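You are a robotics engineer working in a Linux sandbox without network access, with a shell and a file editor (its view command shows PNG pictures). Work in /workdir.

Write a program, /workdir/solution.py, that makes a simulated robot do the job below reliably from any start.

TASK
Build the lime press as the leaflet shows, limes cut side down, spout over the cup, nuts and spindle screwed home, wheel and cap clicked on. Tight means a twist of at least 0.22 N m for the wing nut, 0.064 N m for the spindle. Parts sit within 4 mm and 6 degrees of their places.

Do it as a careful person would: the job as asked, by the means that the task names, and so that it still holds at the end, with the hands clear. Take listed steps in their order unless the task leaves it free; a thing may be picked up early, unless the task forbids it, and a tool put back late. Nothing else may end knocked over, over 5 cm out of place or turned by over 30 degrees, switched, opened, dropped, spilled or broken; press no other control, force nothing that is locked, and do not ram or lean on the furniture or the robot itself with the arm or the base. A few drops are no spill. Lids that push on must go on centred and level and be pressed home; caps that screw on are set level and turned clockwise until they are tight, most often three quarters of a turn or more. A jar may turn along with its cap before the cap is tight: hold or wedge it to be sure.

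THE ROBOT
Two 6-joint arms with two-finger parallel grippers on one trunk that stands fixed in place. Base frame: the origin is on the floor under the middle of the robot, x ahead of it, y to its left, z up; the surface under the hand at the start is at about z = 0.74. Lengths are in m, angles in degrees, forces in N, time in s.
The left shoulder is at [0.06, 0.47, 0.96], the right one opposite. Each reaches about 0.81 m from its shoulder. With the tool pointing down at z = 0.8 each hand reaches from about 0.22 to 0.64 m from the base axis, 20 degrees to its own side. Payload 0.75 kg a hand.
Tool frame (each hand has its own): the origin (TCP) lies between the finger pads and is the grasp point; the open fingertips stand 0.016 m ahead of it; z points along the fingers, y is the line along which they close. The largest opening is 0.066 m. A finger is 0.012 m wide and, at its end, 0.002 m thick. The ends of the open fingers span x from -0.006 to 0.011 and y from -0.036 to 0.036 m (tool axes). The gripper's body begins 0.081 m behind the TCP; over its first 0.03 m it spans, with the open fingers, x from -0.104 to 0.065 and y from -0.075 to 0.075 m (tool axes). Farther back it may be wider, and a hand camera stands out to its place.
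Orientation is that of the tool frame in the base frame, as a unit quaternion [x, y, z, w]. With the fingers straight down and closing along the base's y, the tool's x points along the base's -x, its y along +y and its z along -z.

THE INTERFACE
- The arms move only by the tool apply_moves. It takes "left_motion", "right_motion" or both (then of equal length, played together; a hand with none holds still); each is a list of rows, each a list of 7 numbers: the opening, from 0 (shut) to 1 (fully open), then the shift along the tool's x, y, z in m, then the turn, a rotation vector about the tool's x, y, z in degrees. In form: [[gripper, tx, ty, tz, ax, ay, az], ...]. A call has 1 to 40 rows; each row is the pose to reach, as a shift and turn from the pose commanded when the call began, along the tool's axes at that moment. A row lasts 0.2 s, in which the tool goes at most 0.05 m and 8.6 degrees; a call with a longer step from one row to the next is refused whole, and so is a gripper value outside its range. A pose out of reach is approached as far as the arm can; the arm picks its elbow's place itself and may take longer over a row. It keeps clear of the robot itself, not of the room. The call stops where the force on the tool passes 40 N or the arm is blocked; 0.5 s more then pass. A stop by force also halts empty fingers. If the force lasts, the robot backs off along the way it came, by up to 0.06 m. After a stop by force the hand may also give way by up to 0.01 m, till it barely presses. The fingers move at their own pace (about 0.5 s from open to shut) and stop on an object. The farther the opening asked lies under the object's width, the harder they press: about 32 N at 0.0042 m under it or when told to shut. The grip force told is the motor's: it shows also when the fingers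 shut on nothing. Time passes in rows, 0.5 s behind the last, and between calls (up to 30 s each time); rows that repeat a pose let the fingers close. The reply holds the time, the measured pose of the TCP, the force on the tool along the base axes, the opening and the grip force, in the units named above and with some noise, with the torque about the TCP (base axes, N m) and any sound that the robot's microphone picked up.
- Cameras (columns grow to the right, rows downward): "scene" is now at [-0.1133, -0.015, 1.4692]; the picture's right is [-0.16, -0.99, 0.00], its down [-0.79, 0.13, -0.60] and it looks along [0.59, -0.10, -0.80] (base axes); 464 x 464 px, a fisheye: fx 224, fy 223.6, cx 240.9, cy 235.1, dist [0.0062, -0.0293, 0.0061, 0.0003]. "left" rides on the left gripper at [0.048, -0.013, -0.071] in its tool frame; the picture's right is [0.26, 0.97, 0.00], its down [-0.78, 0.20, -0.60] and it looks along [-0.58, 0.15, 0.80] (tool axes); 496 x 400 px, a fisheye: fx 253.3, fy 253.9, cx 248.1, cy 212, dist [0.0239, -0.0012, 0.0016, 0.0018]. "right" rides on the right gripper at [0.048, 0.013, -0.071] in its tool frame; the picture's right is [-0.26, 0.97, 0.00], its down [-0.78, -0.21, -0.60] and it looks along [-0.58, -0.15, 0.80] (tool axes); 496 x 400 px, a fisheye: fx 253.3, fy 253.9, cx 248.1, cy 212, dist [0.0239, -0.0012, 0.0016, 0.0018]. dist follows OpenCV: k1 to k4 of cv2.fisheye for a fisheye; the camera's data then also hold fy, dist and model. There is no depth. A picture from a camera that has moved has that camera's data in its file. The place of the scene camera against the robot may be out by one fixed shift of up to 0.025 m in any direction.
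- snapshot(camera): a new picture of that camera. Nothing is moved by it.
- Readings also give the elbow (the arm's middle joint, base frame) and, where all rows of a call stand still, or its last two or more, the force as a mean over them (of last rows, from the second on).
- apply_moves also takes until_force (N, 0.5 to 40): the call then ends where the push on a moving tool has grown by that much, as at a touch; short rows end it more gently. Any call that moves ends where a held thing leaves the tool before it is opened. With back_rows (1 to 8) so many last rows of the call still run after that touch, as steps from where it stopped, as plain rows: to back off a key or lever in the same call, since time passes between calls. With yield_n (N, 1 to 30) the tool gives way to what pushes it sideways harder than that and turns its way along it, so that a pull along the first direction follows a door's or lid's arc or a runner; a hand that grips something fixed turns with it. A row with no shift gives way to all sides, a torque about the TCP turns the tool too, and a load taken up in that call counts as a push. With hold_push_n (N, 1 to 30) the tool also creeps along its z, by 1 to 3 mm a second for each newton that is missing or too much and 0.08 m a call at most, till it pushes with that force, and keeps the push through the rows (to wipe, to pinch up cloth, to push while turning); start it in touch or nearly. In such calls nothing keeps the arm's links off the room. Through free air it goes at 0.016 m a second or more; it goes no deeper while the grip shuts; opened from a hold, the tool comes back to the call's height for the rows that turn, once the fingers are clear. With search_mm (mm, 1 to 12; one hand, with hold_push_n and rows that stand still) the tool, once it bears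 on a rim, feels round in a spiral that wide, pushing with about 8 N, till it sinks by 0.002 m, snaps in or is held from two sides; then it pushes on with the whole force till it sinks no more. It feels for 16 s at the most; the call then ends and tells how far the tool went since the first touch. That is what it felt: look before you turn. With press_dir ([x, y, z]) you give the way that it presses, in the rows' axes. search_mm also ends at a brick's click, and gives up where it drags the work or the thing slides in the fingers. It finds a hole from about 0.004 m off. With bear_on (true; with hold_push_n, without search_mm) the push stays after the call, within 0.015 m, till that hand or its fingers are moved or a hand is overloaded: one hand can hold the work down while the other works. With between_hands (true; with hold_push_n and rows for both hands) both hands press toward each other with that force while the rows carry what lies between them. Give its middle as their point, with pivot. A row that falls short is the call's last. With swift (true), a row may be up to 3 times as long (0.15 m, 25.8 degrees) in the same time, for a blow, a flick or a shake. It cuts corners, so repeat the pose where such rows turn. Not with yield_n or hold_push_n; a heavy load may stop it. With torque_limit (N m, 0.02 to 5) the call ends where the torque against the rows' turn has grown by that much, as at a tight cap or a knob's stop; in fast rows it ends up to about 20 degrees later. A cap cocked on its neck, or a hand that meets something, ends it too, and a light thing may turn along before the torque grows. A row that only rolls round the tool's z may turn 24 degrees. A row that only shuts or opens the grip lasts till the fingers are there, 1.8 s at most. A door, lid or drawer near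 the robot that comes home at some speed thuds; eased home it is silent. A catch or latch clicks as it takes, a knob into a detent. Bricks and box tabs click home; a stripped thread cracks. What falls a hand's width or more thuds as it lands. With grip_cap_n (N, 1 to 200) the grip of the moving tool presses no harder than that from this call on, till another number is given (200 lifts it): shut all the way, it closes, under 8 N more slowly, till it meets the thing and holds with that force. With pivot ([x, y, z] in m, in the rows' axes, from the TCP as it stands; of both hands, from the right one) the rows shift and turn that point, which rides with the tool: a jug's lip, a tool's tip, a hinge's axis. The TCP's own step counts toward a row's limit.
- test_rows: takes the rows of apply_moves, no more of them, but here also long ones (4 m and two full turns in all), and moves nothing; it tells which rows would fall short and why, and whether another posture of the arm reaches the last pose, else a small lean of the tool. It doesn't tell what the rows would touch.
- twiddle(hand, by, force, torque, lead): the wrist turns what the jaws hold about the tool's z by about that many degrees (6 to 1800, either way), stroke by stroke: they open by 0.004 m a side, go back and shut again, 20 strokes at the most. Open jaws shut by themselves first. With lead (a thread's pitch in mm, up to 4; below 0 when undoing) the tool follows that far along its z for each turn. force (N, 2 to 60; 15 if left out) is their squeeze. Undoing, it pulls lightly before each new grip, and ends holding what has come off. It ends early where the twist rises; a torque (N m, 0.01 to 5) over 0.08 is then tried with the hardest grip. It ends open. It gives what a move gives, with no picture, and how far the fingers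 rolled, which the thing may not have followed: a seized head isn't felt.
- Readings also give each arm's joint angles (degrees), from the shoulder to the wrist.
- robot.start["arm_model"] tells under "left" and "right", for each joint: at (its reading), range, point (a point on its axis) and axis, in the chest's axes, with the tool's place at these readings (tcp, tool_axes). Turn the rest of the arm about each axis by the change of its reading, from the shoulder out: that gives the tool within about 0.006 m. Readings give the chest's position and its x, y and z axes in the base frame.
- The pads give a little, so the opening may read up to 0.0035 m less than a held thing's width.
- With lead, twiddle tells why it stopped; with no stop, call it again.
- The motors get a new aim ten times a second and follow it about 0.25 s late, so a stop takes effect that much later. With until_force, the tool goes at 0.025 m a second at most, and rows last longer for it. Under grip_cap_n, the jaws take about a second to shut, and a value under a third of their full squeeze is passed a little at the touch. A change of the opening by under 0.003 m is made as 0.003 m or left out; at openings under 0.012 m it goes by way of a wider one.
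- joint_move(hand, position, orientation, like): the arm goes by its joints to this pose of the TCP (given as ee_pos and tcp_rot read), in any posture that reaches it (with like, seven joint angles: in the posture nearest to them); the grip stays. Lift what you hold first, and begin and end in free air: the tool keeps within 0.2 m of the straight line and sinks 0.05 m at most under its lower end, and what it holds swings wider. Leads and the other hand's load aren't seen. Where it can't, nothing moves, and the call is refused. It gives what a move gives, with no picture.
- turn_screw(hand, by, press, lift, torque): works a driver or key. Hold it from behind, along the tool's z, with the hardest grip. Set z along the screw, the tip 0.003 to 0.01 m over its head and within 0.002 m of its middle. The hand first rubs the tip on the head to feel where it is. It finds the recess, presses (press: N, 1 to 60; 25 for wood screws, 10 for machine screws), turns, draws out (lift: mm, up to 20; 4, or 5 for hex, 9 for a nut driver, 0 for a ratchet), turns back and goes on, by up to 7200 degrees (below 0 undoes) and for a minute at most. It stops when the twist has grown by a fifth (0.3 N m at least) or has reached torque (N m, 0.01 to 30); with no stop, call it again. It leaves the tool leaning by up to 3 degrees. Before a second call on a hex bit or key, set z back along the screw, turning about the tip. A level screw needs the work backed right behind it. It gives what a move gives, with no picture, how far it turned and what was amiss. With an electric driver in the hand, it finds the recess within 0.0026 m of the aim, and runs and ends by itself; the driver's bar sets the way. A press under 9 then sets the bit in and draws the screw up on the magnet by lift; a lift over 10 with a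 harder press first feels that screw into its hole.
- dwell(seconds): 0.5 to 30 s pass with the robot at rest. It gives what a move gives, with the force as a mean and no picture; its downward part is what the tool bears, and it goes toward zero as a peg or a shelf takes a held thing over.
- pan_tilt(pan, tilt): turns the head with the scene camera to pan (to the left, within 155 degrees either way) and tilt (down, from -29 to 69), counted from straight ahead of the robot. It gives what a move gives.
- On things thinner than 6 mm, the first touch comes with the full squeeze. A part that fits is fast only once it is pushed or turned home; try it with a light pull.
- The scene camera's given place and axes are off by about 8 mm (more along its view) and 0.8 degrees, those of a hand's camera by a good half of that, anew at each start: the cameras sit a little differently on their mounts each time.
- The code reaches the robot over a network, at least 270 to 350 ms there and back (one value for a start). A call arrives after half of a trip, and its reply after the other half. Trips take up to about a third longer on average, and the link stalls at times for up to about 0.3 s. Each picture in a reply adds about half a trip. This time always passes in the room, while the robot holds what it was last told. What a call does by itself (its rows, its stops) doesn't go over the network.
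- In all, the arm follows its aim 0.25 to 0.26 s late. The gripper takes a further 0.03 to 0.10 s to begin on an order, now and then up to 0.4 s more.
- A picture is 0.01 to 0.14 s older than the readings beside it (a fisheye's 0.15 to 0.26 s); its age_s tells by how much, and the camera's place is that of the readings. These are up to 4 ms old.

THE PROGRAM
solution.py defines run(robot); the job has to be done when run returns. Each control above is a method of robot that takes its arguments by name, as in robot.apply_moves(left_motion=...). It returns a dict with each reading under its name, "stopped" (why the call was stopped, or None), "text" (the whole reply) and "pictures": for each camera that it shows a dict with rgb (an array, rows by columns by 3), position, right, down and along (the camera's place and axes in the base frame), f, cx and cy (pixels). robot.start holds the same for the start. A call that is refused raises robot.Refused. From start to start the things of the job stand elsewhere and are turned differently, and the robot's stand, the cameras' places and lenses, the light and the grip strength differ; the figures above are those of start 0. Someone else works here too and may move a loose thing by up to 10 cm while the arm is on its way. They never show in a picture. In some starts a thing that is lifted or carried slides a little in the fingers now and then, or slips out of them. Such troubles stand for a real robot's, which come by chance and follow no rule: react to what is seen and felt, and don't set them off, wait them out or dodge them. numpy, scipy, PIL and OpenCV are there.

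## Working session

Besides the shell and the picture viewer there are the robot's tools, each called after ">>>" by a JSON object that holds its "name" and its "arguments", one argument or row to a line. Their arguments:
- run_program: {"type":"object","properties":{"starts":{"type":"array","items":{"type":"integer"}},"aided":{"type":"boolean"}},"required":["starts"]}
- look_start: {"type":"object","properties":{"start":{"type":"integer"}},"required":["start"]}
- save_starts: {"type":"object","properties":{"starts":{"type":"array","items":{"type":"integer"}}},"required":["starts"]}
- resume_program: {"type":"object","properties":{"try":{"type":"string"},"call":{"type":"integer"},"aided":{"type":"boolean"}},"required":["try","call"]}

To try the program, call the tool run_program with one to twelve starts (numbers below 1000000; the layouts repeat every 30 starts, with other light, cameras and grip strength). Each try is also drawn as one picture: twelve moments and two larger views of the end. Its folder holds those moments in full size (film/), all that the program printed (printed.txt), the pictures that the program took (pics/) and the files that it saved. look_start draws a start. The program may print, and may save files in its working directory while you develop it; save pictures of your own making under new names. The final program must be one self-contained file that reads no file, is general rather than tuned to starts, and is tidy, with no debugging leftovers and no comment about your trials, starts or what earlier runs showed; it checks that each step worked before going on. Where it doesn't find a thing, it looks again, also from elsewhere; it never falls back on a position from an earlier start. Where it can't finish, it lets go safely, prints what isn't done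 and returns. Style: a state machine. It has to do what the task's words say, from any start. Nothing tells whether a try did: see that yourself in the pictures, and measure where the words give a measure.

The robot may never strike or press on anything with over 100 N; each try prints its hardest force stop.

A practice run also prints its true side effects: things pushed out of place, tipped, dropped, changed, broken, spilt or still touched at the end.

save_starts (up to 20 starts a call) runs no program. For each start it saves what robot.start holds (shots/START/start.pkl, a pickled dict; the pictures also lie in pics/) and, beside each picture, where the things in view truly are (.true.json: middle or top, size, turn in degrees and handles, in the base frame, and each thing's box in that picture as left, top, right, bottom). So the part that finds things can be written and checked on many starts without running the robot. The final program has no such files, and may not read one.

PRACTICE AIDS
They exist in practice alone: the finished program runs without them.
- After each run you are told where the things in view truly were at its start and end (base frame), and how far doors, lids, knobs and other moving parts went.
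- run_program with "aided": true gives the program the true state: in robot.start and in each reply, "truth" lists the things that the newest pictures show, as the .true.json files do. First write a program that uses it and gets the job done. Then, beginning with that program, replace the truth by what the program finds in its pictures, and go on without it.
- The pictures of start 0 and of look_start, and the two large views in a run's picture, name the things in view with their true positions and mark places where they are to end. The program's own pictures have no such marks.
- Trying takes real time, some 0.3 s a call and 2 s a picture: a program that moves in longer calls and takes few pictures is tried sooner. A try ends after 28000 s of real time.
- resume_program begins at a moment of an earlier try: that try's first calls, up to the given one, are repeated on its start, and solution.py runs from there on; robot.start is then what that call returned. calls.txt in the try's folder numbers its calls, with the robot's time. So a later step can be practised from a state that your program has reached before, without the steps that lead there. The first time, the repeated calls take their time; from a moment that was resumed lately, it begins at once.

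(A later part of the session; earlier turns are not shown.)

```bash
cd /workdir && cat src/55_grasps.py src/60_plan.py
```

```text
# ---------------------------------------------------------------- grasps and seats

PAD_MIDDLE, FINGER_END = 3.2, 16
SLIGHT = (0, -10, 10, -20, 20, -30, 30, -40, 40, 50)
SIDEWAYS = tuple(sign * lean for lean in (50, 70, 90, 110, 130) for sign in (-1, 1))
ALL_ROUND = (0, -15, 15, -30, 30, -40, 40, -60, 60, *SIDEWAYS)


@dataclass(eq=False)
class Grasp:
    """The tool's pose in a part's frame, the width between the pads, the cost of using the grasp at all and the
    cost of seating the part with it."""
    tool: np.ndarray
    width: float
    cost: float
    seating: float


def pinches(at, width, depth, leans, seating=30, yaws=(0,), cost=0.0, roll=0):
    """Grasps about a point of a part (mm), the fingertips a depth beyond it; the part can be seated with those
    that lean no more than the given angle."""
    return [Grasp(pose(axes=turn(Z, yaw * DEG))
                  @ pose(np.array(at) * MM, turn(Y, roll * DEG) @ turn(Z, np.sign(roll) * np.pi / 2)
                         @ pointing_down(0, lean * DEG))
                  @ pose(np.array([-PAD_MIDDLE, 0, depth - FINGER_END]) * MM),
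                  width * MM, cost, (lean / 25) ** 2 if abs(lean) <= seating else np.inf)
            for lean in leans for yaw in yaws]


def wall_pinches(radius, height, width, depth, yaws):
    return [grasp for side in (1, -1) for grasp in pinches(
        (0, side * radius, height), width, depth, SLIGHT, yaws=[yaw - side * 90 for yaw in yaws])]


def end_pinches(height, depth):
    """Grasps of a lying part by its two end faces."""
    flipped = pose(axes=turn(Z, np.pi))
    grasps = pinches((0, 0, height / 2), height, depth, (0, -20, 20, -40, 40), -1, cost=1, roll=90)
    return grasps + [Grasp(grasp.tool @ pose((PAD_MIDDLE * MM, 0, 0)) @ flipped @ pose((-PAD_MIDDLE * MM, 0, 0)),
                           grasp.width, grasp.cost, np.inf) for grasp in grasps]


GRASPS = {
    "cup": pinches((0, 0, 32), 50.5, 6, ALL_ROUND),
    "strainer": pinches((0, 0, 18), 55, 5.5, SLIGHT),
    "pan": wall_pinches(75, 22, 2, 9, range(40, 321, 20)),
    "ring": wall_pinches(57.5, 41, 3.5, 10, [0]),
    "sieve": pinches((0, 0, 16), 10.6, 8, SLIGHT),
    "lime": pinches((0, 0, 7), 44, 3, (0, -12, 12, -25, 25, -38, 38, 50)),
    "plate": pinches((0, 0, 27), 23, 9, SLIGHT),
    "sleeve": (pinches((0, 0, 39), 17.8, 8, SLIGHT, 10) + pinches((0, 0, 36), 17.8, 4, ALL_ROUND[5:], -1)
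               + pinches((0, 0, 14), 17.8, 4, SIDEWAYS, -1) + end_pinches(50, 6)),
    "crossbar": pinches((0, 0, 9), 30, 6, SLIGHT, 10),
    "washer": pinches((0, 0, 1.5), 21.2, 1.5, SLIGHT[:7], 10),
    "nut": (pinches((0, 0, 6.5), 16.9, 4.5, SLIGHT[:7], 0, [90]) + pinches((0, 0, 16), 39, 4, ALL_ROUND, -1)
            + end_pinches(11.3, 5)),
    "spindle": (pinches((0, 0, 77), 9.2, 8, [0]) + pinches((0, 0, 53.5), 28, 5, ALL_ROUND[3:], 50)
                + pinches((0, 0, 76), 9.2, 5, SIDEWAYS, -1, cost=1.5)
                + pinches((0, 0, 30), 13.8, 5, SIDEWAYS, -1, cost=1) + pinches((0, 0, 12), 13.8, 4, SIDEWAYS, -1, cost=2)),
    "wheel": pinches((0, 0, 8), 55.8, 5, SLIGHT, 10),
    "cap": pinches((0, 0, 9), 17.6, 5, ALL_ROUND, 10),
}


def symmetries(name):
    """The turns of a part's frame that leave the part as it is."""
    count = {"base": 1, "pan": 1, "crossbar": 2, "nut": 2}.get(name, 24)
    return pose(axes=turn(Z, np.arange(count) * 2 * np.pi / count))


@dataclass(eq=False)
class Seat:
    """Where a part belongs (mm, in the base's frame), how far above that it begins to go in, how far above that
    it is let go, and the part that it goes into, if that isn't the base."""
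    name: str
    place: tuple
    entry: float
    release: float = 0
    guide: str = None

    def on(self, base):
        return base.frame @ pose(np.array(self.place) * MM)


POSTS = (-POST_SPAN, POST_SPAN)
SEATS = [Seat("cup", (CUP_AHEAD, 0, 12), 3), Seat("strainer", (CUP_AHEAD, 0, 41), 11, guide="cup"),
         Seat("pan", (0, 0, 66), 6), Seat("ring", (0, 0, 75), 8, guide="pan"),
         Seat("sieve", (0, 0, 75), 50, guide="ring"),
         *[Seat("lime", turn(Z, yaw * DEG) @ (29.5, 0, 77), 4, 3, "ring") for yaw in (0, 120, 240)],
         Seat("plate", (0, 0, 102.6), 23, guide="ring"), *[Seat("sleeve", (0, y, 112), 83) for y in POSTS],
         Seat("crossbar", (0, 0, 162), 33), *[Seat("washer", (0, y, 178), 17, 2) for y in POSTS],
         *[Seat("nut", (0, y, 181), 14, 10) for y in POSTS],
         Seat("spindle", (0, 0, 140), 42, 36, "crossbar"), Seat("wheel", (0, 0, 201), 27, guide="spindle"),
         Seat("cap", (0, 0, 217), 11, guide="spindle")]


# ---------------------------------------------------------------- keeping clear

def skin(sections, spacing):
    """Points (m) on a solid given in mm by its cross-sections: z, least and most x, least and most y."""
    sections, points = np.array(sections, float), []
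    for z in np.linspace(sections[0, 0], sections[-1, 0], int(np.ptp(sections[:, 0]) / spacing) + 2):
        x0, x1, y0, y1 = (np.interp(-z, -sections[:, 0], column) for column in sections[:, 1:].T)
        xs, ys = (np.linspace(low, high, int((high - low) / 9) + 2) for low, high in ((x0, x1), (y0, y1)))
        points += [(x, y, z) for x in xs for y in ys if z == sections[0, 0] or x in (x0, x1) or y in (y0, y1)]
    return np.array(points) * MM


FINGER = skin([(16, -1.3, 9, 0, 2.3), (-36, -21, 23, 5, 25), (-50, -26, 28, 6, 26), (-70, -23, 23, 6, 26)], 6)
GRIPPER = np.concatenate([skin(sections, 12) for sections in (
    [(-70, -26, 26, -80, 80), (-104, -26, 26, -80, 80)], [(-68, 30, 62, -27, 27), (-82, 30, 70, -27, 27)],
    [(-91, -95, -30, -27, 27), (-108, -109, -30, -27, 27), (-135, -111, -30, -27, 27)],
    [(-128, -38, 38, -38, 38), (-210, -38, 38, -38, 38)])])
MARGINS = np.array([0, 2, 4, 7, 11, 18])
MAP_CORNER, MAP_SIZE = np.array([0, -0.85]), (960, 1800)


def hand_points(opening):
    finger = FINGER + [0, opening / 2, 0]
    return np.concatenate([finger, finger * [1, -1, 1], GRIPPER])


def map_cells(points):
    return tuple(np.clip((points[..., k] - MAP_CORNER[k]) / MM + 0.5, 0, MAP_SIZE[k] - 1).astype(np.int32)
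                 for k in range(2))


def height_map(things):
    """The height of the things over the table in cells of a millimetre, in steps of a tenth."""
    heights = np.zeros(MAP_SIZE, np.int16)
    for thing in things:
        points = np.concatenate([thing.points, carry(thing.frame, thing.kind.edge_points)])
        own, cells = np.zeros_like(heights), map_cells(points)
        np.maximum.at(own, cells, ((points[:, 2] - TABLE) / MM * 10).astype(np.int16))
        window = tuple(slice(max(cell.min() - 35, 0), cell.max() + 35) for cell in cells)
        kernel = np.ones((int(3 * thing.kind.spacing / MM) | 1,) * 2, np.uint8)
        heights[window] = np.maximum(heights[window], cv2.morphologyEx(own[window], cv2.MORPH_CLOSE, kernel))
    return heights


def widened(image, by):
    return cv2.dilate(image, cv2.getStructuringElement(cv2.MORPH_ELLIPSE, (2 * by + 1, 2 * by + 1)))


class Terrain:
    """What stands on the table and the robot's own trunk, as height maps widened by several margins."""

    def __init__(self, things, arms):
        heights = height_map(things)
        heights[:175] = np.maximum(heights[:175], 1050)
        for arm in arms:
            cv2.circle(heights, tuple(int(cell) for cell in map_cells(arm.shoulder)[::-1]), 110, 2700, -1)
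        self.maps = [heights]
        for step in np.diff(MARGINS):
            self.maps.append(widened(self.maps[-1], int(step)))

    def gaps(self, points, level=0):
        """How high points are over what lies under them."""
        return points[..., 2] - TABLE - self.maps[level][map_cells(points)] * (MM / 10)

    def room(self, arm, q, points):
        """The widest margin (mm) that points riding on the tool have in each posture, or -1."""
        elbow, wrist, _, tools = chain(arm.shoulder, q)
        along, across = np.array(list(itertools.product(np.linspace(0, 0.6, 8), (-0.025, 0, 0.025)))).T[..., None]
        sideways = unit(np.cross(elbow - wrist, Z))
        forearm = wrist[:, None] + along * (elbow - wrist)[:, None] + across * sideways[:, None] - 0.05 * Z
        room = np.full(len(q), -1)
        for first in range(0, len(q), 1000):
            left = np.arange(first, min(first + 1000, len(q)))
            left = left[self.gaps(forearm[left], -1).min(1) > 0]
            placed = carry(tools[left].astype(np.float32), points).astype(np.float32)
            for level, margin in enumerate(MARGINS):
                clear = self.gaps(placed, level).min(1, initial=1) > -1.2 * MM
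                left, placed = left[clear], placed[clear]
                room[left] = margin
        return room


def raised(arm, q, height):
    """The posture with the tool at a height, drawn toward the shoulder as far as the reach demands."""
    tool = arm.tool_at(q)
    tool[2, 3] = max(height, tool[2, 3])
    wrist = tool[:3, 3] - HAND * tool[:3, 2] - arm.shoulder
    most = np.sqrt(max(max(WRIST_REACH, length(chain(arm.shoulder, q)[1] - arm.shoulder)) ** 2 - wrist[2] ** 2, 0))
    tool[:2, 3] -= unit(wrist[:2]) * max(length(wrist[:2]) - most, 0)
    up = arm.solve(tool)
    up[5] = q[5] + wrap(up[5] - q[5])
    return np.clip(up, np.minimum(JOINT_LOW, q), np.maximum(JOINT_HIGH, q))


def joint_line(arm, start, end, step=0.028):
    """Postures between two, the first left out."""
    tools = arm.tool_at(np.linspace(start, end, 9))
    way = length(np.diff(tools[:, :3, 3], axis=0)).sum()
    swing = length(rotation_vector(np.swapaxes(tools[:-1, :3, :3], 1, 2) @ tools[1:, :3, :3])).sum()
    return np.linspace(start, end, int(max(way / step, swing / (7 * DEG))) + 2)[1:]


def route(arm, start, goal, terrain, points):
    """Postures that take points riding on the tool up, over whatever is in the way, and down to a goal."""
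    heights = [arm.tool_at(q)[2, 3] for q in (start, goal)]
    for level in max(heights) + np.array([0, 0.025, 0.05, 0.08, 0.11, 0.15, 0.19, 0.24, 0.3]):
        up, down = ([raised(arm, q, z) for z in np.linspace(low, level, int((level - low) / 0.025) + 2)]
                    for q, low in zip((start, goal), heights))
        if np.isnan([up[-1], down[-1]]).any():
            break
        across = joint_line(arm, up[-1], down[-1], 0.015)
        lowest = terrain.gaps(carry(arm.tool_at(across), points), -1).min()
        if lowest > 14 * MM and terrain.room(arm, np.array([*up[1:], *across, *down[1:]]), points).min() >= 0:
            rise, fall = (leg[1:] if level > low + 2 * MM else [] for leg, low in zip((up, down), heights))
            return np.array([*rise, *rise[-1:], *joint_line(arm, up[-1], down[-1]), *fall[::-1], goal])
    raise Failed(f"the {arm.side} arm has no free way")


# ---------------------------------------------------------------- planning transfers

FINGER_GAP, TIGHT_GAP, RELEASE_GAP = 7 * MM, 3.5 * MM, 2 * MM


def opening_for(grasp, gap=FINGER_GAP):
    return min(grasp.width + 2 * gap, FULL_OPENING)


def posture_cost(arm, tools, rise):
    """How awkward it is for an arm to come down by a height onto tool poses."""
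    q, above_q = arm.solve(tools), arm.solve(shifted(tools, rise * Z))
    margin = np.minimum(joint_margin(q), joint_margin(above_q)) / DEG
    lean = angle_between(tools[..., :3, 2], -Z) / DEG
    cost = (np.maximum(20 - margin, 0) / 10) ** 2 + (lean / 40) ** 2 + (q[..., 3] / 1.5) ** 2 + (q[..., 5] / 4) ** 2
    return q, np.where(margin > 2, cost, np.inf)


def grasp_costs(arm, name, frames, terrain, gap=TIGHT_GAP, rise=0.04):
    """For each frame of a part and each grasp, the least cost over the part's symmetries, and that symmetry."""
    grasps = GRASPS[name]
    tools = frames[:, None, None] @ symmetries(name)[:, None] @ np.array([grasp.tool for grasp in grasps])
    costs = np.full(tools.shape[:3], np.inf)
    slant = np.abs(tools[..., 2, 1])
    usable = (tools[..., 2, 2] < -0.45) & (slant < np.where(np.arange(len(frames)) == 0, 0.75, 0.1)[:, None, None])
    for index, grasp in enumerate(grasps):
        chosen = usable[:, :, index]
        q, cost = posture_cost(arm, tools[:, :, index][chosen], rise)
        able = np.isfinite(cost)
        room = terrain.room(arm, q[able], hand_points(opening_for(grasp, gap)))
        cost[able] += np.where(room < 0, np.inf, 16 / (room + 2.0))
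        costs[:, :, index][chosen] = cost + grasp.cost + (slant[:, :, index][chosen] / 0.3) ** 2
    return costs.min(1), costs.argmin(1)


def staging_frames(thing, arms, taken, area):
    """Ways to put a thing down for a while: where both arms reach, near the building arm, and near the thing."""
    kind, taken = thing.kind, taken.copy()
    (x0, x1), (y0, y1) = map_cells(area)
    taken[:x0] = taken[x1:] = taken[:, :y0] = taken[:, y1:] = True
    free = cv2.distanceTransform((~taken).astype(np.uint8), cv2.DIST_L2, 3) * MM
    spots = np.array(list(itertools.product(*[np.arange(low, high, 0.02) for low, high in area.T])))
    shapes = []
    for rest in kind.rests[thing.name == "spindle":]:
        sweep = 2 * np.pi / (len(symmetries(thing.name)) if rest[2, 2] > 0.99 else 1)
        shapes += [kind.resting(turn(Z, yaw) @ rest, np.zeros(2))
                   for yaw in np.arange(0, sweep - DEG, min(sweep / 12, 30 * DEG) if sweep > 1 else 1)]
    shapes, shifts = np.array(shapes), np.column_stack([spots, np.zeros(len(spots))])
    outlines = carry(shapes, kind.points[::len(kind.points) // 120 + 1])
    spare = np.array([free[map_cells(outline + shifts[:, None])].min(1) for outline in outlines])
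    roomiest = np.where(spare.max(0) > 0.013, np.minimum(spare.max(0), 0.04), -np.inf)
    reach = np.array([length(spots - arm.shoulder[:2]) for arm in arms])
    away, chosen = length(spots - thing.middle[:2]), set()
    for rank, count in ((reach.max(0), 7), (np.abs(reach[0] - 0.42) + 0.3 * away, 4),
                        (away + np.maximum(reach.min(0) - 0.5, 0), 3)):
        rank = rank - 1.5 * roomiest
        for _ in range(count):
            chosen.add(index := rank.argmin())
            rank[length(spots - spots[index]) < 0.03] += 1
    frames = [shifted(shape, shifts[index]) for index in chosen for shape in shapes[spare[:, index] > 0.013]]
    return np.array(frames).reshape(-1, 4, 4)


@dataclass
class Transfer:
    """One arm takes a thing by a grasp and puts it down; the turns pick among the thing's symmetries."""
    arm: Arm
    thing: Thing
    grasp: Grasp
    start_turn: np.ndarray
    goal: np.ndarray = None
    seat: Seat = None
    end_turn: np.ndarray = None


def plan_transfer(thing, seat, base, arms, terrain, staging, at_once=True):
    """The first of the cheapest transfers that bring a thing to its seat, by way of staging frames if need be."""
    name, grasps, turns = thing.name, GRASPS[thing.name], symmetries(thing.name)
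    frames = np.concatenate([thing.frame[None], staging])
    seating = np.array([grasp.seating for grasp in grasps])
    goal = seat.on(base)
    last, last_turn = grasp_costs(arms[0], name, shifted(goal, Z * seat.release * MM)[None], terrain, RELEASE_GAP,
                                  (25 + seat.entry - seat.release) * MM)
    last = last[0] + seating if at_once else seating
    costs, best_turns = zip(*[grasp_costs(arm, name, frames, terrain) for arm in arms])
    direct = costs[0] + last
    remaining = direct.min(1)
    moves = np.array([(cost[:, None] + cost).min(-1) for cost in costs]) + 5
    moves += 2 * length(frames[:, None, :3, 3] - frames[:, :3, 3])
    moves[:, :, 0] = np.inf
    for _ in range(2):
        remaining = np.minimum(remaining, (moves + remaining).min((0, 2)))
    first = moves[:, 0] + remaining
    if at_once and direct[0].min() <= first.min() and np.isfinite(direct[0].min()):
        g = direct[0].argmin()
        return Transfer(arms[0], thing, grasps[g], turns[best_turns[0][0, g]], None, seat, turns[last_turn[0, g]])
    if not np.isfinite(first.min()):
        raise Failed(f"no hand can bring the {name} to its place")
    a, f = np.unravel_index(first.argmin(), first.shape)
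    g = (costs[a][0] + costs[a][f]).argmin()
    return Transfer(arms[a], thing, grasps[g], turns[best_turns[a][0, g]], frames[f] @ turns[best_turns[a][f, g]])


# ---------------------------------------------------------------- planning where the base stands

ROD_HOLD = 168


def base_awkwardness(frames, arm):
    """How far the building arm is from easy reach of a base; infinite where it can't work on it."""
    spots = carry(frames, np.array([(0, 0, 0), (0, -POST_SPAN, 0), (0, POST_SPAN, 0), (CUP_AHEAD, 0, 0)]) * MM)
    reach = length(spots[..., :2] - arm.shoulder[:2])
    spare = np.minimum(np.array([0.515, 0.53, 0.53, 0.57]) - reach, reach - 0.27).min(-1)
    return np.where(spare > 0, (np.maximum(0.05 - spare, 0) / 0.02) ** 2, np.inf)


def slide(start, end, count=12):
    """Frames of the base on its way over the table."""
    share = np.linspace(0, 1, count)
    swing = wrap(bearing(end[:3, 0]) - bearing(start[:3, 0]))
    return pose(start[:3, 3] + share[:, None] * (end - start)[:3, 3], turn(Z, share * swing) @ start[:3, :3])


def swept(frames, points):
    """Which points the base's plate passes over on its way, with a margin that grows along it."""
    corners = np.array(rounded(BASE_OUTLINE, 20))[::3] * MM
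    normals = unit(np.roll(corners, -1, 0) - corners)[:, ::-1] * [1, -1]
    inside = np.zeros(len(points), bool)
    for back, margin in zip(inverse(frames), np.linspace(4 * MM, 18 * MM, len(frames))):
        inside |= (carry(back, points)[:, :2] @ normals.T - (corners * normals).sum(1)).max(1) < margin
    return inside


def swept_cells(frames):
    cells = np.argwhere(np.ones((MAP_SIZE[0] // 4, MAP_SIZE[1] // 4))) * 4 * MM + MAP_CORNER + 2 * MM
    inside = swept(frames, np.column_stack([cells, np.full(len(cells), TABLE)]))
    return np.kron(inside.reshape(MAP_SIZE[0] // 4, -1), np.ones((4, 4), bool))


def rod_holds(frames, arms, terrain):
    """The cost, and for each arm the tool's pose in the base's frame, of the best two-handed hold along a way."""
    options = []
    for arm in arms:
        holds = np.array([pose((0, y * MM, 0)) @ grasp.tool for y in POSTS
                          for grasp in pinches((0, 0, ROD_HOLD), 7.6, 8, (35, 45, 55), yaws=range(0, 360, 15))])
        q, cost = posture_cost(arm, frames[::len(frames) // 4, None] @ holds, 0.045)
        cost = cost.max(0)
        for index in np.flatnonzero(np.isfinite(cost)):
            if terrain.room(arm, q[:, index], hand_points(0.03)).min() < MARGINS[-2]:
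                cost[index] = np.inf
        options.append([(cost[index], holds[index]) for index in np.argsort(cost)[:12] if np.isfinite(cost[index])])
    hand = hand_points(0.03)[::6]
    for (a, first), (b, second) in sorted(itertools.product(*options), key=lambda pair: pair[0][0] + pair[1][0]):
        if length(carry(first, hand)[:, None] - carry(second, hand)).min() > 0.035:
            return a + b, (first, second)
    return np.inf, None


def plan_drag(base, things, arms, area):
    """Frames that take the base to where the left arm can build on it, with the least to clear out of the way."""
    grid = np.array(list(itertools.product(np.arange(0.28, 0.6, 0.015), np.arange(0, 0.4, 0.015),
                                           np.arange(-90, 91, 10) * DEG)))
    ends = pose(np.column_stack([grid[:, :2], np.full(len(grid), base.frame[2, 3])]),
                turn(Z, grid[:, 2]) @ base.frame[:3, :3])
    rods = carry(ends, np.array([(0, y, 0) for y in POSTS]) * MM)
    stretch = np.maximum(length(rods[..., :2] - arms[1].shoulder[:2]).min(1) - 0.67, 0)
    crowding = np.maximum(0.115 - rods[..., 1].min(1), 0)
    cost = (base_awkwardness(ends, arms[0]) + (stretch / 0.025) ** 2 + (crowding / 0.025) ** 2
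            + 12 * length(grid[:, :2] - base.frame[:2, 3]) + 1.5 * grid[:, 2] ** 2)
    cost[carry(ends, base.kind.corners[::9])[..., 0].min(1) < area[0, 0] - 0.005] = np.inf
    others = [thing for thing in things if thing is not base]
    outlines = [thing.points[::len(thing.points) // 150 + 1] for thing in others]
    owners = np.repeat(np.arange(len(others)), [len(outline) for outline in outlines])
    tolls = np.array([np.inf if thing.name in FIXTURES else 2 for thing in others])
    tried = [index for index in np.argsort(cost)[:500] if np.isfinite(cost[index])]
    for index in tried:
        cost[index] += tolls[np.unique(owners[swept(slide(base.frame, ends[index]), np.concatenate(outlines))])].sum()
    terrain = Terrain([thing for thing in others if thing.name in FIXTURES], arms)
    for index in sorted(tried, key=lambda index: cost[index])[:40]:
        frames = slide(base.frame, ends[index])
        if np.isfinite(cost[index]) and rod_holds(frames, arms, terrain)[0] < 9:
            return frames
    raise Failed("there is no way to bring the base within reach")
```

```bash
cd /workdir && cat src/70_cell.py src/80_job.py exp/common.py exp/full.py build.py
```

```text
# ---------------------------------------------------------------- the work cell: moving and looking

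SIGHT = unit(np.array([-0.3, 0, 0.95]))
SEEN = 0.2


def refit(thing, views, others, spread):
    """Fits a thing anew to close views and gives the score; a round thing keeps its turn about its axis."""
    near = [other for other in others if other is not thing
            and length(other.middle - thing.middle) < 0.08 + thing.kind.radius + other.kind.radius]
    frame, score = fit_pose(thing.kind, thing.frame, views, spread, near)
    if len(symmetries(thing.name)) > 2:
        frame[:3, :3] = swung(thing.frame[:3, :3], frame[:3, 2])
    thing.frame = frame
    return score


def stand_upright(thing, views, others):
    """A small thing that seems nearly upright is taken to be so."""
    if thing.kind.radius < 0.025 and angle_between(thing.frame[:3, 2], Z) < 6 * DEG:
        thing.frame = pose(thing.middle, swung(thing.frame[:3, :3], Z)) @ pose(-thing.kind.middle)
        refit(thing, views, others, freedom(1, 1, 0, 3))


class Cell:
    """The arms and what is known of the things on the table."""

    def __init__(self, robot):
        self.robot = robot
        self.arms = [Arm(robot, "left"), Arm(robot, "right")]
        self.things, self.area = [], WORK_AREA.copy()
        self.held, self.in_hand = None, None

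    def named(self, name):
        return [thing for thing in self.things if thing.name == name]

    @property
    def base(self):
        return self.named("base")[0]

    def besides(self, *things):
        return [thing for thing in self.things if thing not in things]

    def terrain(self, *without):
        return Terrain(self.besides(self.held, *without), self.arms)

    def move(self, arm, path, **options):
        """Follows postures through free air; a stop or an emptied hand is trouble."""
        width = arm.opening
        stopped = arm.follow(path, **options)
        if self.held and arm.grip == 0:
            self.held.frame = arm.tool @ self.in_hand
            if arm.opening < max(width - 6 * MM, 0.8 * MM):
                dropped, self.held = self.held, None
                raise Lost(dropped)
        if stopped:
            raise Failed(f"the {arm.side} arm was stopped: {stopped}")

    def go(self, arm, tool, step=0.015, rest=2):
        self.move(arm, arm.line(tool, step), rest=rest)

    def settle(self, arm, tool, within=0.4 * MM):
        """Corrects what the readings show to be left of the way to a pose."""
        for _ in range(5):
            self.go(arm, tool)
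            if length(arm.tool[:3, 3] - tool[:3, 3]) < within:
                break

    def load(self, arm):
        """Points of the hand and of what it holds, in the tool frame."""
        points = hand_points(arm.opening)
        if self.held and arm.grip == 0:
            surface = self.held.kind.points
            points = np.concatenate([points, carry(self.in_hand, surface[::len(surface) // 300 + 1])])
        return points

    def travel(self, arm, tool, alone=True):
        """Takes an arm to a tool pose over everything in the way, the other arm being parked first."""
        if alone:
            self.park(self.arms[arm is self.arms[0]])
        self.move(arm, route(arm, arm.q, arm.solve(tool), self.terrain(), self.load(arm)), rest=3)

    def park(self, arm):
        if length(arm.tool[:3, 3] - parking(arm)[:3, 3]) > 0.03:
            self.travel(arm, parking(arm), alone=False)

    def beside(self, arm, tool, rise):
        """A free pose above a tool pose and to one side of it, for a second angle of view."""
        shifts = np.array([(0, 0.03, 0), (0, -0.03, 0), (0.025, 0, 0), (-0.025, 0, 0), (0, 0, 0)]) @ tool[:3, :3].T
        tools = shifted(tool, shifts * [1, 1, 0] + rise * Z)
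        q, cost = posture_cost(arm, tools, 0)
        able = np.isfinite(cost)
        cost[able] += 40 / (self.terrain().room(arm, q[able], self.load(arm)) + 1.001)
        return tools[np.argmin(cost + [0, 0, 1, 1, 4])]

    def look_at(self, point, distance, count=2, avoid=()):
        """Pictures of a point, from directions that differ from each other and from those to avoid."""
        axes = pointing_down(np.arange(0, 360, 20)[:, None] * DEG, np.array([-20, -5, 10, 25, 40]) * DEG)
        axes, terrain, options = axes.reshape(-1, 3, 3), self.terrain(), []
        for arm, farther in itertools.product(self.arms, (0, 0.05, 0.1)):
            tools = pose(point - axes @ (SIGHT * (distance + farther) + arm.mount[:3, 3]), axes)
            q, cost = posture_cost(arm, tools, 0)
            able = np.flatnonzero(np.isfinite(cost))
            for index in able[terrain.room(arm, q[able], hand_points(FULL_OPENING)) == MARGINS[-1]]:
                line = point + np.linspace(0.015, distance + farther, 60)[:, None] * -(axes[index] @ SIGHT)
                options.append((cost[index] + 30 * farther + 4 * (terrain.gaps(line).min() < 0), arm, tools[index]))
        views, rays = [], list(avoid)
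        while options and len(views) < count:
            _, arm, tool = min(options, key=lambda option: option[0] + sum(
                8 * max(1 - angle_between(option[2][:3, :3] @ SIGHT, ray) / (40 * DEG), 0) for ray in rays))
            options = [option for option in options if option[1] is arm]
            arm.grip = 1.0
            self.travel(arm, tool)
            views.append(arm.look())
            rays.append(tool[:3, :3] @ SIGHT)
        return views

    def inspect(self, thing, views=None):
        """Finds from near by how a thing lies that is about at its known place."""
        views = views or self.look_at(thing.middle, 0.13 + thing.kind.radius)
        thing.score = judge(thing, views, self.things)
        if thing.score < SURE and thing.kind.radius < 0.05:
            thing.score = explore(thing, views, self.things)
        if thing.score < SURE:
            raise Lost(thing)

    def track_press(self, views, spread):
        """Fits the base anew and takes what is built on it along."""
        base, built = self.base, [thing for thing in self.things if thing.seat and thing is not self.held]
        before = base.frame
        if refit(base, views, self.things, spread) < SEEN:
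            base.frame = before
            raise Lost(base)
        for thing in built:
            thing.frame = base.frame @ inverse(before) @ thing.frame

    def track_held(self, arm, view):
        """Fits how the held thing lies in the hand."""
        thing = self.held
        to_world = np.kron(np.eye(2), view.tool[:3, :3])
        for spread in ((2.5, 1.5, 1.2, 4, 4, 4), (8, 3, 8, 10, 20, 10)):
            thing.frame = view.tool @ self.in_hand
            score = refit(thing, [view], [], to_world @ np.diag(np.array(spread) * np.repeat([MM, DEG], 3)))
            if score > SURE:
                self.in_hand = inverse(view.tool) @ thing.frame
                return
        thing.frame = view.tool @ self.in_hand


def parking(arm):
    return pose((0.3, 0.4 * arm.sign, 1.03), pointing_down())


def move_both(arms, paths):
    """Takes both arms along tool poses together."""
    rows = {}
    for arm, tools in zip(arms, paths):
        aims = arm.aims_for(arm.solve(np.array([*tools, tools[-1], tools[-1]])))
        rows[f"{arm.side}_motion"] = arm.rows(arm.tool_at(arm.aim), arm.tool_at(np.array(aims)))
        arm.aim = aims[-1]
    reply = arms[0].robot.apply_moves(**rows)
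    for arm in arms:
        arm.take_reading(reply)
        if reply["stopped"]:
            arm.lose_aim()
    return reply["stopped"]


# ---------------------------------------------------------------- the job, as a state machine

SURVEY = [(0.30, 0.40, 0.96, 0, 0, 0), (0.45, 0.43, 0.87, 35, 0, -20), (0.54, 0.40, 0.96, 0, 12, 0),
          (0.42, 0.36, 0.90, -95, 0, 0), (0.47, 0.24, 1.0, -15, 8, 0), (0.36, 0.27, 0.99, -30, -15, 20),
          (0.30, 0.12, 1.0, -20, 0, 0), (0.36, 0.04, 1.02, -50, 25, 0)]
EVERYTHING = [name for name in KINDS for _ in range(COUNTS.get(name, 1))]
HOPS = np.array([(0, 0), (0, 0), (1, 0), (-1, 0), (0, 1), (0, -1), (2, 0), (-2, 0),
                 (1, 1), (-1, -1), (1, -1), (-1, 1)]) * 0.9 * MM


class Job(Cell):
    """Each state does one step, checks it and returns the next state."""

    def __init__(self, robot):
        super().__init__(robot)
        self.views, self.transfer, self.way = [], None, None
        self.troubles = 0

    def run(self):
        state = self.survey
        while state:
            state = self.step(state)

    def step(self, state):
        try:
            return state()
        except (Failed, self.robot.Refused) as trouble:
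            print(f"{state.__name__}: {trouble}")
            self.trouble = trouble
            return None

    def missing(self):
        names = list(EVERYTHING)
        for thing in self.things:
            names.remove(thing.name)
        return names

    def survey(self):
        """Looks the table over with both hand cameras and calibrates the arms by these pictures."""
        for arm in self.arms:
            arm.jump(arm.solve(parking(arm)))
        self.views = []
        for arm in self.arms:
            for x, y, z, yaw, lean, roll in SURVEY:
                if z > 0.98 > arm.tool[2, 3]:
                    self.go(arm, shifted(arm.tool, 0.08 * Z), 0.02, rest=0)
                axes = pointing_down(yaw * arm.sign * DEG, lean * DEG, roll * arm.sign * DEG)
                self.go(arm, pose((x, y * arm.sign, z), axes), 0.03, rest=3)
                self.views.append(arm.look())
            self.go(arm, parking(arm), 0.03)
        calibrate(self.arms, self.views)
        self.area[0, 0] = table_edge(self.views)
        return self.locate

    def locate(self):
        """Finds what is missing in the latest views and takes a close look at what is doubtful."""
        found = find(self.missing(), self.views, self.things, np.array([[self.area[0, 0] - 0.03, WORK_AREA[0, 1]], WORK_AREA[1]]))
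        self.things += found
        sideways = np.concatenate([thing.points[:, 1] for thing in self.things])
        self.area = np.array([[self.area[0, 0], sideways.min()], [0.76, sideways.max() + 0.17]])
        for thing in found:
            if thing.score < 0.3 and thing.name not in FIXTURES:
                try:
                    self.inspect(thing)
                except Lost:
                    self.things.remove(thing)
        return self.choose

    def choose(self):
        """Decides on the next step."""
        seat = next((seat for seat in SEATS if not any(thing.seat is seat for thing in self.things)), None)
        if seat is None:
            return self.finish
        if not np.isfinite(base_awkwardness(self.base.frame, self.arms[0])) and seat is SEATS[0]:
            if self.way is None:
                self.way = plan_drag(self.base, self.things, self.arms, self.area)
            in_the_way = [thing for thing in self.things
                          if thing.name not in (*FIXTURES, "base") and swept(self.way, thing.points).any()]
            if not in_the_way:
                return self.drag
            return self.plan(in_the_way[0], next(seat for seat in SEATS if seat.name == in_the_way[0].name), False)
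        loose = [thing for thing in self.named(seat.name) if not thing.seat]
        return self.plan(min(loose, key=lambda thing: length(thing.middle - self.base.middle)), seat, True)

    def plan(self, thing, seat, at_once):
        terrain = self.terrain(thing)
        taken = (terrain.maps[0] > 0) | (not at_once and swept_cells(self.way))
        staging = staging_frames(thing, self.arms, taken, self.area)
        self.transfer = plan_transfer(thing, seat, self.base, self.arms, terrain, staging, at_once)
        return self.pick

    def drag(self):
        """Slides the base by its two rods to where the left arm reaches all of it from above."""
        way, self.way, base = self.way, None, self.base
        _, holds = rod_holds(way, self.arms, self.terrain(base))
        if holds is None:
            raise Failed("the rods can't be reached")
        tools = []
        for arm, hold in zip(self.arms, holds):
            arm.grip = 0.5
            self.travel(arm, shifted(base.frame @ hold, 0.05 * Z), alone=arm is self.arms[0])
            self.track_press([arm.look()], freedom(8, 3, 0.7, 2))
            tools.append(base.frame @ hold)
        for arm, tool in zip(self.arms, tools):
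            self.settle(arm, tool, 1.5 * MM)
            arm.set_opening(0)
        stopped = any(abs(arm.opening - 7.6 * MM) > 3 * MM for arm in self.arms)
        steps = slide(way[0], way[-1], 30) @ inverse(way[0])
        steps = np.array([steps[0]] * 4 + [*steps] + [steps[-1]] * 3)
        steps[1:-1, 2, 3] += np.minimum(0.005 * np.minimum(np.arange(1, 36), np.arange(35, 0, -1) * 2), 0.018)
        stopped = stopped or move_both(self.arms, [steps @ tool for tool in tools])
        if not stopped:
            base.frame = way[-1]
        for arm in self.arms:
            arm.set_opening(0.03)
        for arm in self.arms:
            self.go(arm, shifted(arm.tool, 0.05 * Z))
        self.track_press([self.arms[0].look()], freedom(20, 3, 0.7, 8))
        self.park(self.arms[1])
        return self.choose

    def pick(self):
        """Looks at the thing from two places, grips it and lifts it."""
        arm, thing, grasp = self.transfer.arm, self.transfer.thing, self.transfer.grasp
        hold, planned = self.transfer.start_turn @ grasp.tool, thing.frame
        tool = planned @ hold
        over = (thing.points[:, 2].max() - carry(tool, FINGER_END * MM * Z)[2] + 0.01) * Z
        terrain, q = self.terrain(thing), arm.solve(tool)[None]
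        gap = max(np.linspace(TIGHT_GAP, FINGER_GAP, 4), key=lambda gap: min(
            gap, (terrain.room(arm, q, hand_points(opening_for(grasp, gap)))[0] + 2) * MM))
        arm.grip = 1.0
        self.travel(arm, self.beside(arm, shifted(tool, over), 0.015))
        views = [arm.look()]
        if refit(thing, views, self.things, freedom(8, 3, 8, 10)) < SEEN:
            thing.frame = planned
        arm.grip = opening_for(grasp, gap) / FULL_OPENING
        self.go(arm, shifted(tool, over + (thing.frame - planned)[:3, 3] * [1, 1, 0]), rest=3)
        views.append(arm.look())
        if refit(thing, views, self.things, freedom(3, 4, 6, 6)) < SEEN:
            thing.frame = planned
            raise Lost(thing)
        stand_upright(thing, views, self.things)
        tool = thing.frame @ hold
        self.settle(arm, shifted(tool, over / 2), 1 * MM)
        self.go(arm, shifted(tool, 3 * MM * Z), 0.006)
        self.move(arm, arm.line(tool), rest=2, free=False)
        before = arm.tool
        arm.set_opening(0)
        if abs(arm.opening + 1 * MM - grasp.width) > 3.5 * MM or arm.opening < 0.5 * MM:
            raise Failed(f"the {thing.name} isn't gripped")
        self.in_hand = inverse(before) @ thing.frame @ self.transfer.start_turn
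        self.in_hand[1, 3] -= carry(self.in_hand, carry(grasp.tool, (PAD_MIDDLE * MM, 0, 0.01)))[1]
        self.held, thing.seat = thing, None
        self.go(arm, shifted(tool, 0.03 * Z), 0.008, rest=3)
        self.track_held(arm, arm.look())
        return self.insert if self.transfer.seat else self.put_down

    def let_go(self, arm, gap, rise):
        """Opens the fingers a little and draws the hand straight up."""
        thing, self.held = self.held, None
        thing.frame = arm.tool @ self.in_hand
        arm.set_opening(min(max(arm.opening, self.transfer.grasp.width) + 2 * gap, FULL_OPENING))
        self.go(arm, shifted(arm.tool, rise * Z), 0.01, rest=3)

    def put_down(self):
        """Sets the held thing on a free place of the table."""
        arm, thing, goal = self.transfer.arm, self.held, self.transfer.goal
        self.travel(arm, shifted(goal @ inverse(self.in_hand), 0.025 * Z))
        self.track_held(arm, arm.look())
        tool = goal @ inverse(self.in_hand)
        self.go(arm, shifted(tool, 6 * MM * Z), 0.01)
        self.move(arm, arm.line(shifted(tool, -1.5 * MM * Z), 0.004), rest=2, free=False)
        self.let_go(arm, TIGHT_GAP, 0.04)
        thing.frame = goal
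        if refit(thing, [arm.look()], self.things, freedom(5, 2, 4, 10)) < SEEN:
            raise Lost(thing)
        return self.choose

    def aim_at_seat(self, arm, views, spread):
        """The frame that the held thing is to get, by fresh fits of it, the press and the part it goes into."""
        seat = self.transfer.seat
        self.track_held(arm, views[-1])
        self.track_press(views, spread)
        goal = seat.on(self.base) @ self.transfer.end_turn
        for guide in self.named(seat.guide):
            refit(guide, views, self.things, freedom(1.5, 0.7, 0.3, 0.3))
            goal[:2, 3] += (guide.frame - guide.seat.on(self.base))[:2, 3]
        return goal

    def insert(self):
        """Brings the held thing over its seat, lines it up by sight and lowers it in."""
        arm, thing, seat = self.transfer.arm, self.held, self.transfer.seat

        def tool(height, shift=np.zeros(3)):
            return goal @ pose(height * MM * Z) @ inverse(self.in_hand) @ pose(shift)

        goal = seat.on(self.base) @ self.transfer.end_turn
        self.travel(arm, self.beside(arm, tool(seat.entry + 10), 0.018))
        views = [arm.look()]
        goal = self.aim_at_seat(arm, views, freedom(8, 4, 0.7, 2))
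        probe = max(seat.release, seat.entry - 8)
        for hop in HOPS:
            shift = np.array([*hop, 0])
            self.go(arm, tool(seat.entry + 8), 0.01, rest=3)
            views = [views[0], arm.look()]
            goal = self.aim_at_seat(arm, views, freedom(1.5, 1.5, 0.4, 0.5))
            self.settle(arm, tool(seat.entry + 7, shift), 0.7 * MM)
            for height in (4.5, 2):
                self.go(arm, tool(seat.entry + height, shift))
            self.move(arm, arm.line(tool(probe - 2, shift), 0.003), rest=3, free=False)
            height = carry(inverse(goal), self.held.frame[:3, 3])[2] / MM
            if height < max(seat.entry - 2.5, seat.release + 1.5):
                break
        else:
            raise Failed(f"the {thing.name} doesn't go in")
        if probe > seat.release:
            self.move(arm, arm.line(tool(seat.release - 1, shift), 0.006), rest=2, free=False)
        if thing.name in ("nut", "spindle", "wheel", "cap"):
            return None
        self.let_go(arm, RELEASE_GAP if thing.name == "lime" else TIGHT_GAP, (seat.entry - seat.release + 25) * MM)
        return self.check

    def check(self):
        """Looks whether the thing sits in its seat."""
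        arm, thing, seat = self.transfer.arm, self.transfer.thing, self.transfer.seat
        arm.set_opening(FULL_OPENING)
        views = [arm.look()]
        self.travel(arm, self.beside(arm, arm.tool, 0.005))
        views.append(arm.look())
        self.track_press(views, freedom(3, 2, 0.5, 1))
        thing.frame = seat.on(self.base) @ self.transfer.end_turn
        if refit(thing, views, self.things, freedom(5, 6, 6, 6)) < SEEN:
            raise Lost(thing)
        off = inverse(seat.on(self.base) @ self.transfer.end_turn) @ thing.frame
        if length(off[:3, 3]) < 3 * MM and length(rotation_vector(off[:3, :3])) < 4.5 * DEG:
            thing.seat = seat
        return self.choose

    def finish(self):
        for arm in self.arms:
            self.park(arm)


def run(robot):
    Job(robot).run()
# ---- practice harness
import dev,time,pickle,os,json,traceback
np.set_printoptions(precision=1,suppress=True,linewidth=200)
TR=open('trace.txt','w');JOB=None;FITS=open('fits.pkl','wb')
def say(*a):
    r=JOB.robot;print(f'{r.n} {max(x.reply["clock"] for x in JOB.arms):.0f}s',*a,file=TR,flush=True)
def sounds(arm):
    return [l for l in arm.reply['text'].split('\n') if l and not l.startswith(('left','right','clock','chest','head'))]
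_look=Arm.look
def look(arm):
    v=_look(arm);v.n=JOB.robot.n;return v
Arm.look=look
_refit=refit
def refit(thing,views,others,spread):
    f0=thing.frame;t0=time.process_time();s=_refit(thing,views,others,spread);T=views[-1].tool
    d=carry(thing.frame,thing.kind.middle)-carry(f0,thing.kind.middle);r=rotation_vector(thing.frame[:3,:3]@f0[:3,:3].T)
    held=thing is JOB.held
    say('   fit','HELD' if held else '',thing.name,[v.n for v in views],f'{s:.2f}',T[:3,:3].T@d*1e3,T[:3,:3].T@r/DEG,f'{time.process_time()-t0:.1f}s')
    pickle.dump(dict(name=thing.name,held=held,views=[(v.n,v.frame,v.tool,v.opening,v.arm.side,v.arm.mount) for v in views],start=f0,frame=thing.frame,score=s,spread=spread,others=[(o.name,o.frame) for o in others if o is not thing]),FITS);FITS.flush()
    return s
_follow=Arm.follow
def follow(arm,path,rest=1,free=True,**kw):
    st=_follow(arm,path,rest,free,**kw);g=arm.tool_at(np.asarray(path)[-1]);e=inverse(g)@arm.tool
    say('  ',arm.side[0],len(path),'' if free else 'TOUCH',g[:3,3]*1e3,'err',e[:3,3]*1e3,rotation_vector(e[:3,:3])/DEG,'F',arm.force,f'op{arm.opening*1e3:.1f}',st or '',sounds(arm) or '')
    return st
Arm.follow=follow
_open=Arm.set_opening
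def set_opening(arm,w,*a,**kw):
    t=arm.tool;_open(arm,w,*a,**kw);say('  ',arm.side[0],f'open {w*1e3:.1f} -> {arm.opening*1e3:.1f} sq{arm.squeeze:.0f} moved',(inverse(t)@arm.tool)[:3,3]*1e3,sounds(arm) or '')
Arm.set_opening=set_opening
def dump(job,state):
    class Pk(pickle.Pickler):
        def persistent_id(s,o):
            if o is job.robot: return 'robot'
            if isinstance(o,Seat): return ('seat',SEATS.index(o))
            if isinstance(o,(Arm,Thing,Transfer,Grasp,View,Lost,Failed)): return None
        def reducer_override(s,o):
            if isinstance(o,type) and o.__name__ in ('Arm','Thing','Transfer','Grasp','View'): return (dev.klass,(o.__name__,))
            return NotImplemented
    d={k:v for k,v in job.__dict__.items() if k not in('views','trouble') and not callable(v)}
    Pk(open(f'ck_{job.robot.n}.pkl','wb')).dump((state.__name__ if state else None,d))
def restore(job,f):
    dev.CLASSES.update(Arm=Arm,Thing=Thing,Transfer=Transfer,Grasp=Grasp,View=View)
    class Un(pickle.Unpickler):
        def persistent_load(s,p): return job.robot if p=='robot' else SEATS[p[1]]
    name,d=Un(open(f,'rb')).load();job.__dict__.update(d)
    if 'clock' in job.robot.start:
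        for a in job.arms: a.take_reading(job.robot.start)
    return getattr(job,name) if name else None
def begin(robot):
    global JOB
    cfg=json.load(open('/workdir/tmp/cfg.json'));robot=dev.Log(robot)
    if cfg.get('resume'):
        d=dev.rundir(cfg['resume'][0]);n=cfg['resume'][1]
        s0=dev.readlog(d)[0][3];s0=s0 if s0['pictures'] else pickle.load(open(d+'/s0.pkl','rb'));pickle.dump(s0,open('s0.pkl','wb'))
        now=robot.start;robot.start=s0;JOB=Job(robot);robot.start=now;robot.n=n
        return JOB,restore(JOB,f'{d}/ck_{n}.pkl'),cfg
    JOB=Job(robot);return JOB,JOB.survey,cfg
def drive(job,state,stop=lambda job,state:False):
    while state and not stop(job,state):
        t=job.transfer;t0=time.process_time()
        say('STATE',state.__name__,*((t.arm.side,t.thing.name,'seat' if t.seat else 'stage',f'w{t.grasp.width*1e3:.0f} lean{angle_between(t.grasp.tool[:3,2],-Z)/DEG:.0f}') if t and state.__name__ not in('choose','drag','locate','search') else ()))
        try: name=state.__name__;state=job.step(state)
        except Exception: print(traceback.format_exc());say(traceback.format_exc());return None
        if name in('locate',): say([(t.name,round(t.score,2)) for t in job.things if t.score<.33],'missing',job.missing())
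        if name=='check':
            off=inverse(t.seat.on(job.base)@t.end_turn)@t.thing.frame;say('CHECK',t.thing.name,off[:3,3]*1e3,rotation_vector(off[:3,:3])/DEG,bool(t.thing.seat))
        dump(job,state)
    return state
_print=print
def print(*a,**k):
    _print(*a,**k)
    if 'file' not in k and JOB: say('PRINT',*a)
def run(robot):
    job,state,cfg=begin(robot)
    drive(job,state,lambda job,state:state.__name__=='pick' and job.transfer.thing.name==cfg.get('until'))
    print('clock',job.arms[0].reply['clock'],'calls',job.robot.n,'cpu',round(time.process_time()))
import glob,sys
src=''.join(open(f).read() for f in sorted(glob.glob('/workdir/src/*.py')))
open('/workdir/press.py','w').write(src)
if len(sys.argv)>1:
    if sys.argv[1]=='final': open('/workdir/solution.py','w').write(src)
    else: open('/workdir/solution.py','w').write(src+'\n\nimport sys; sys.path.insert(0,"/workdir")\n'+open('/workdir/exp/common.py').read()+open(sys.argv[1]).read())
```

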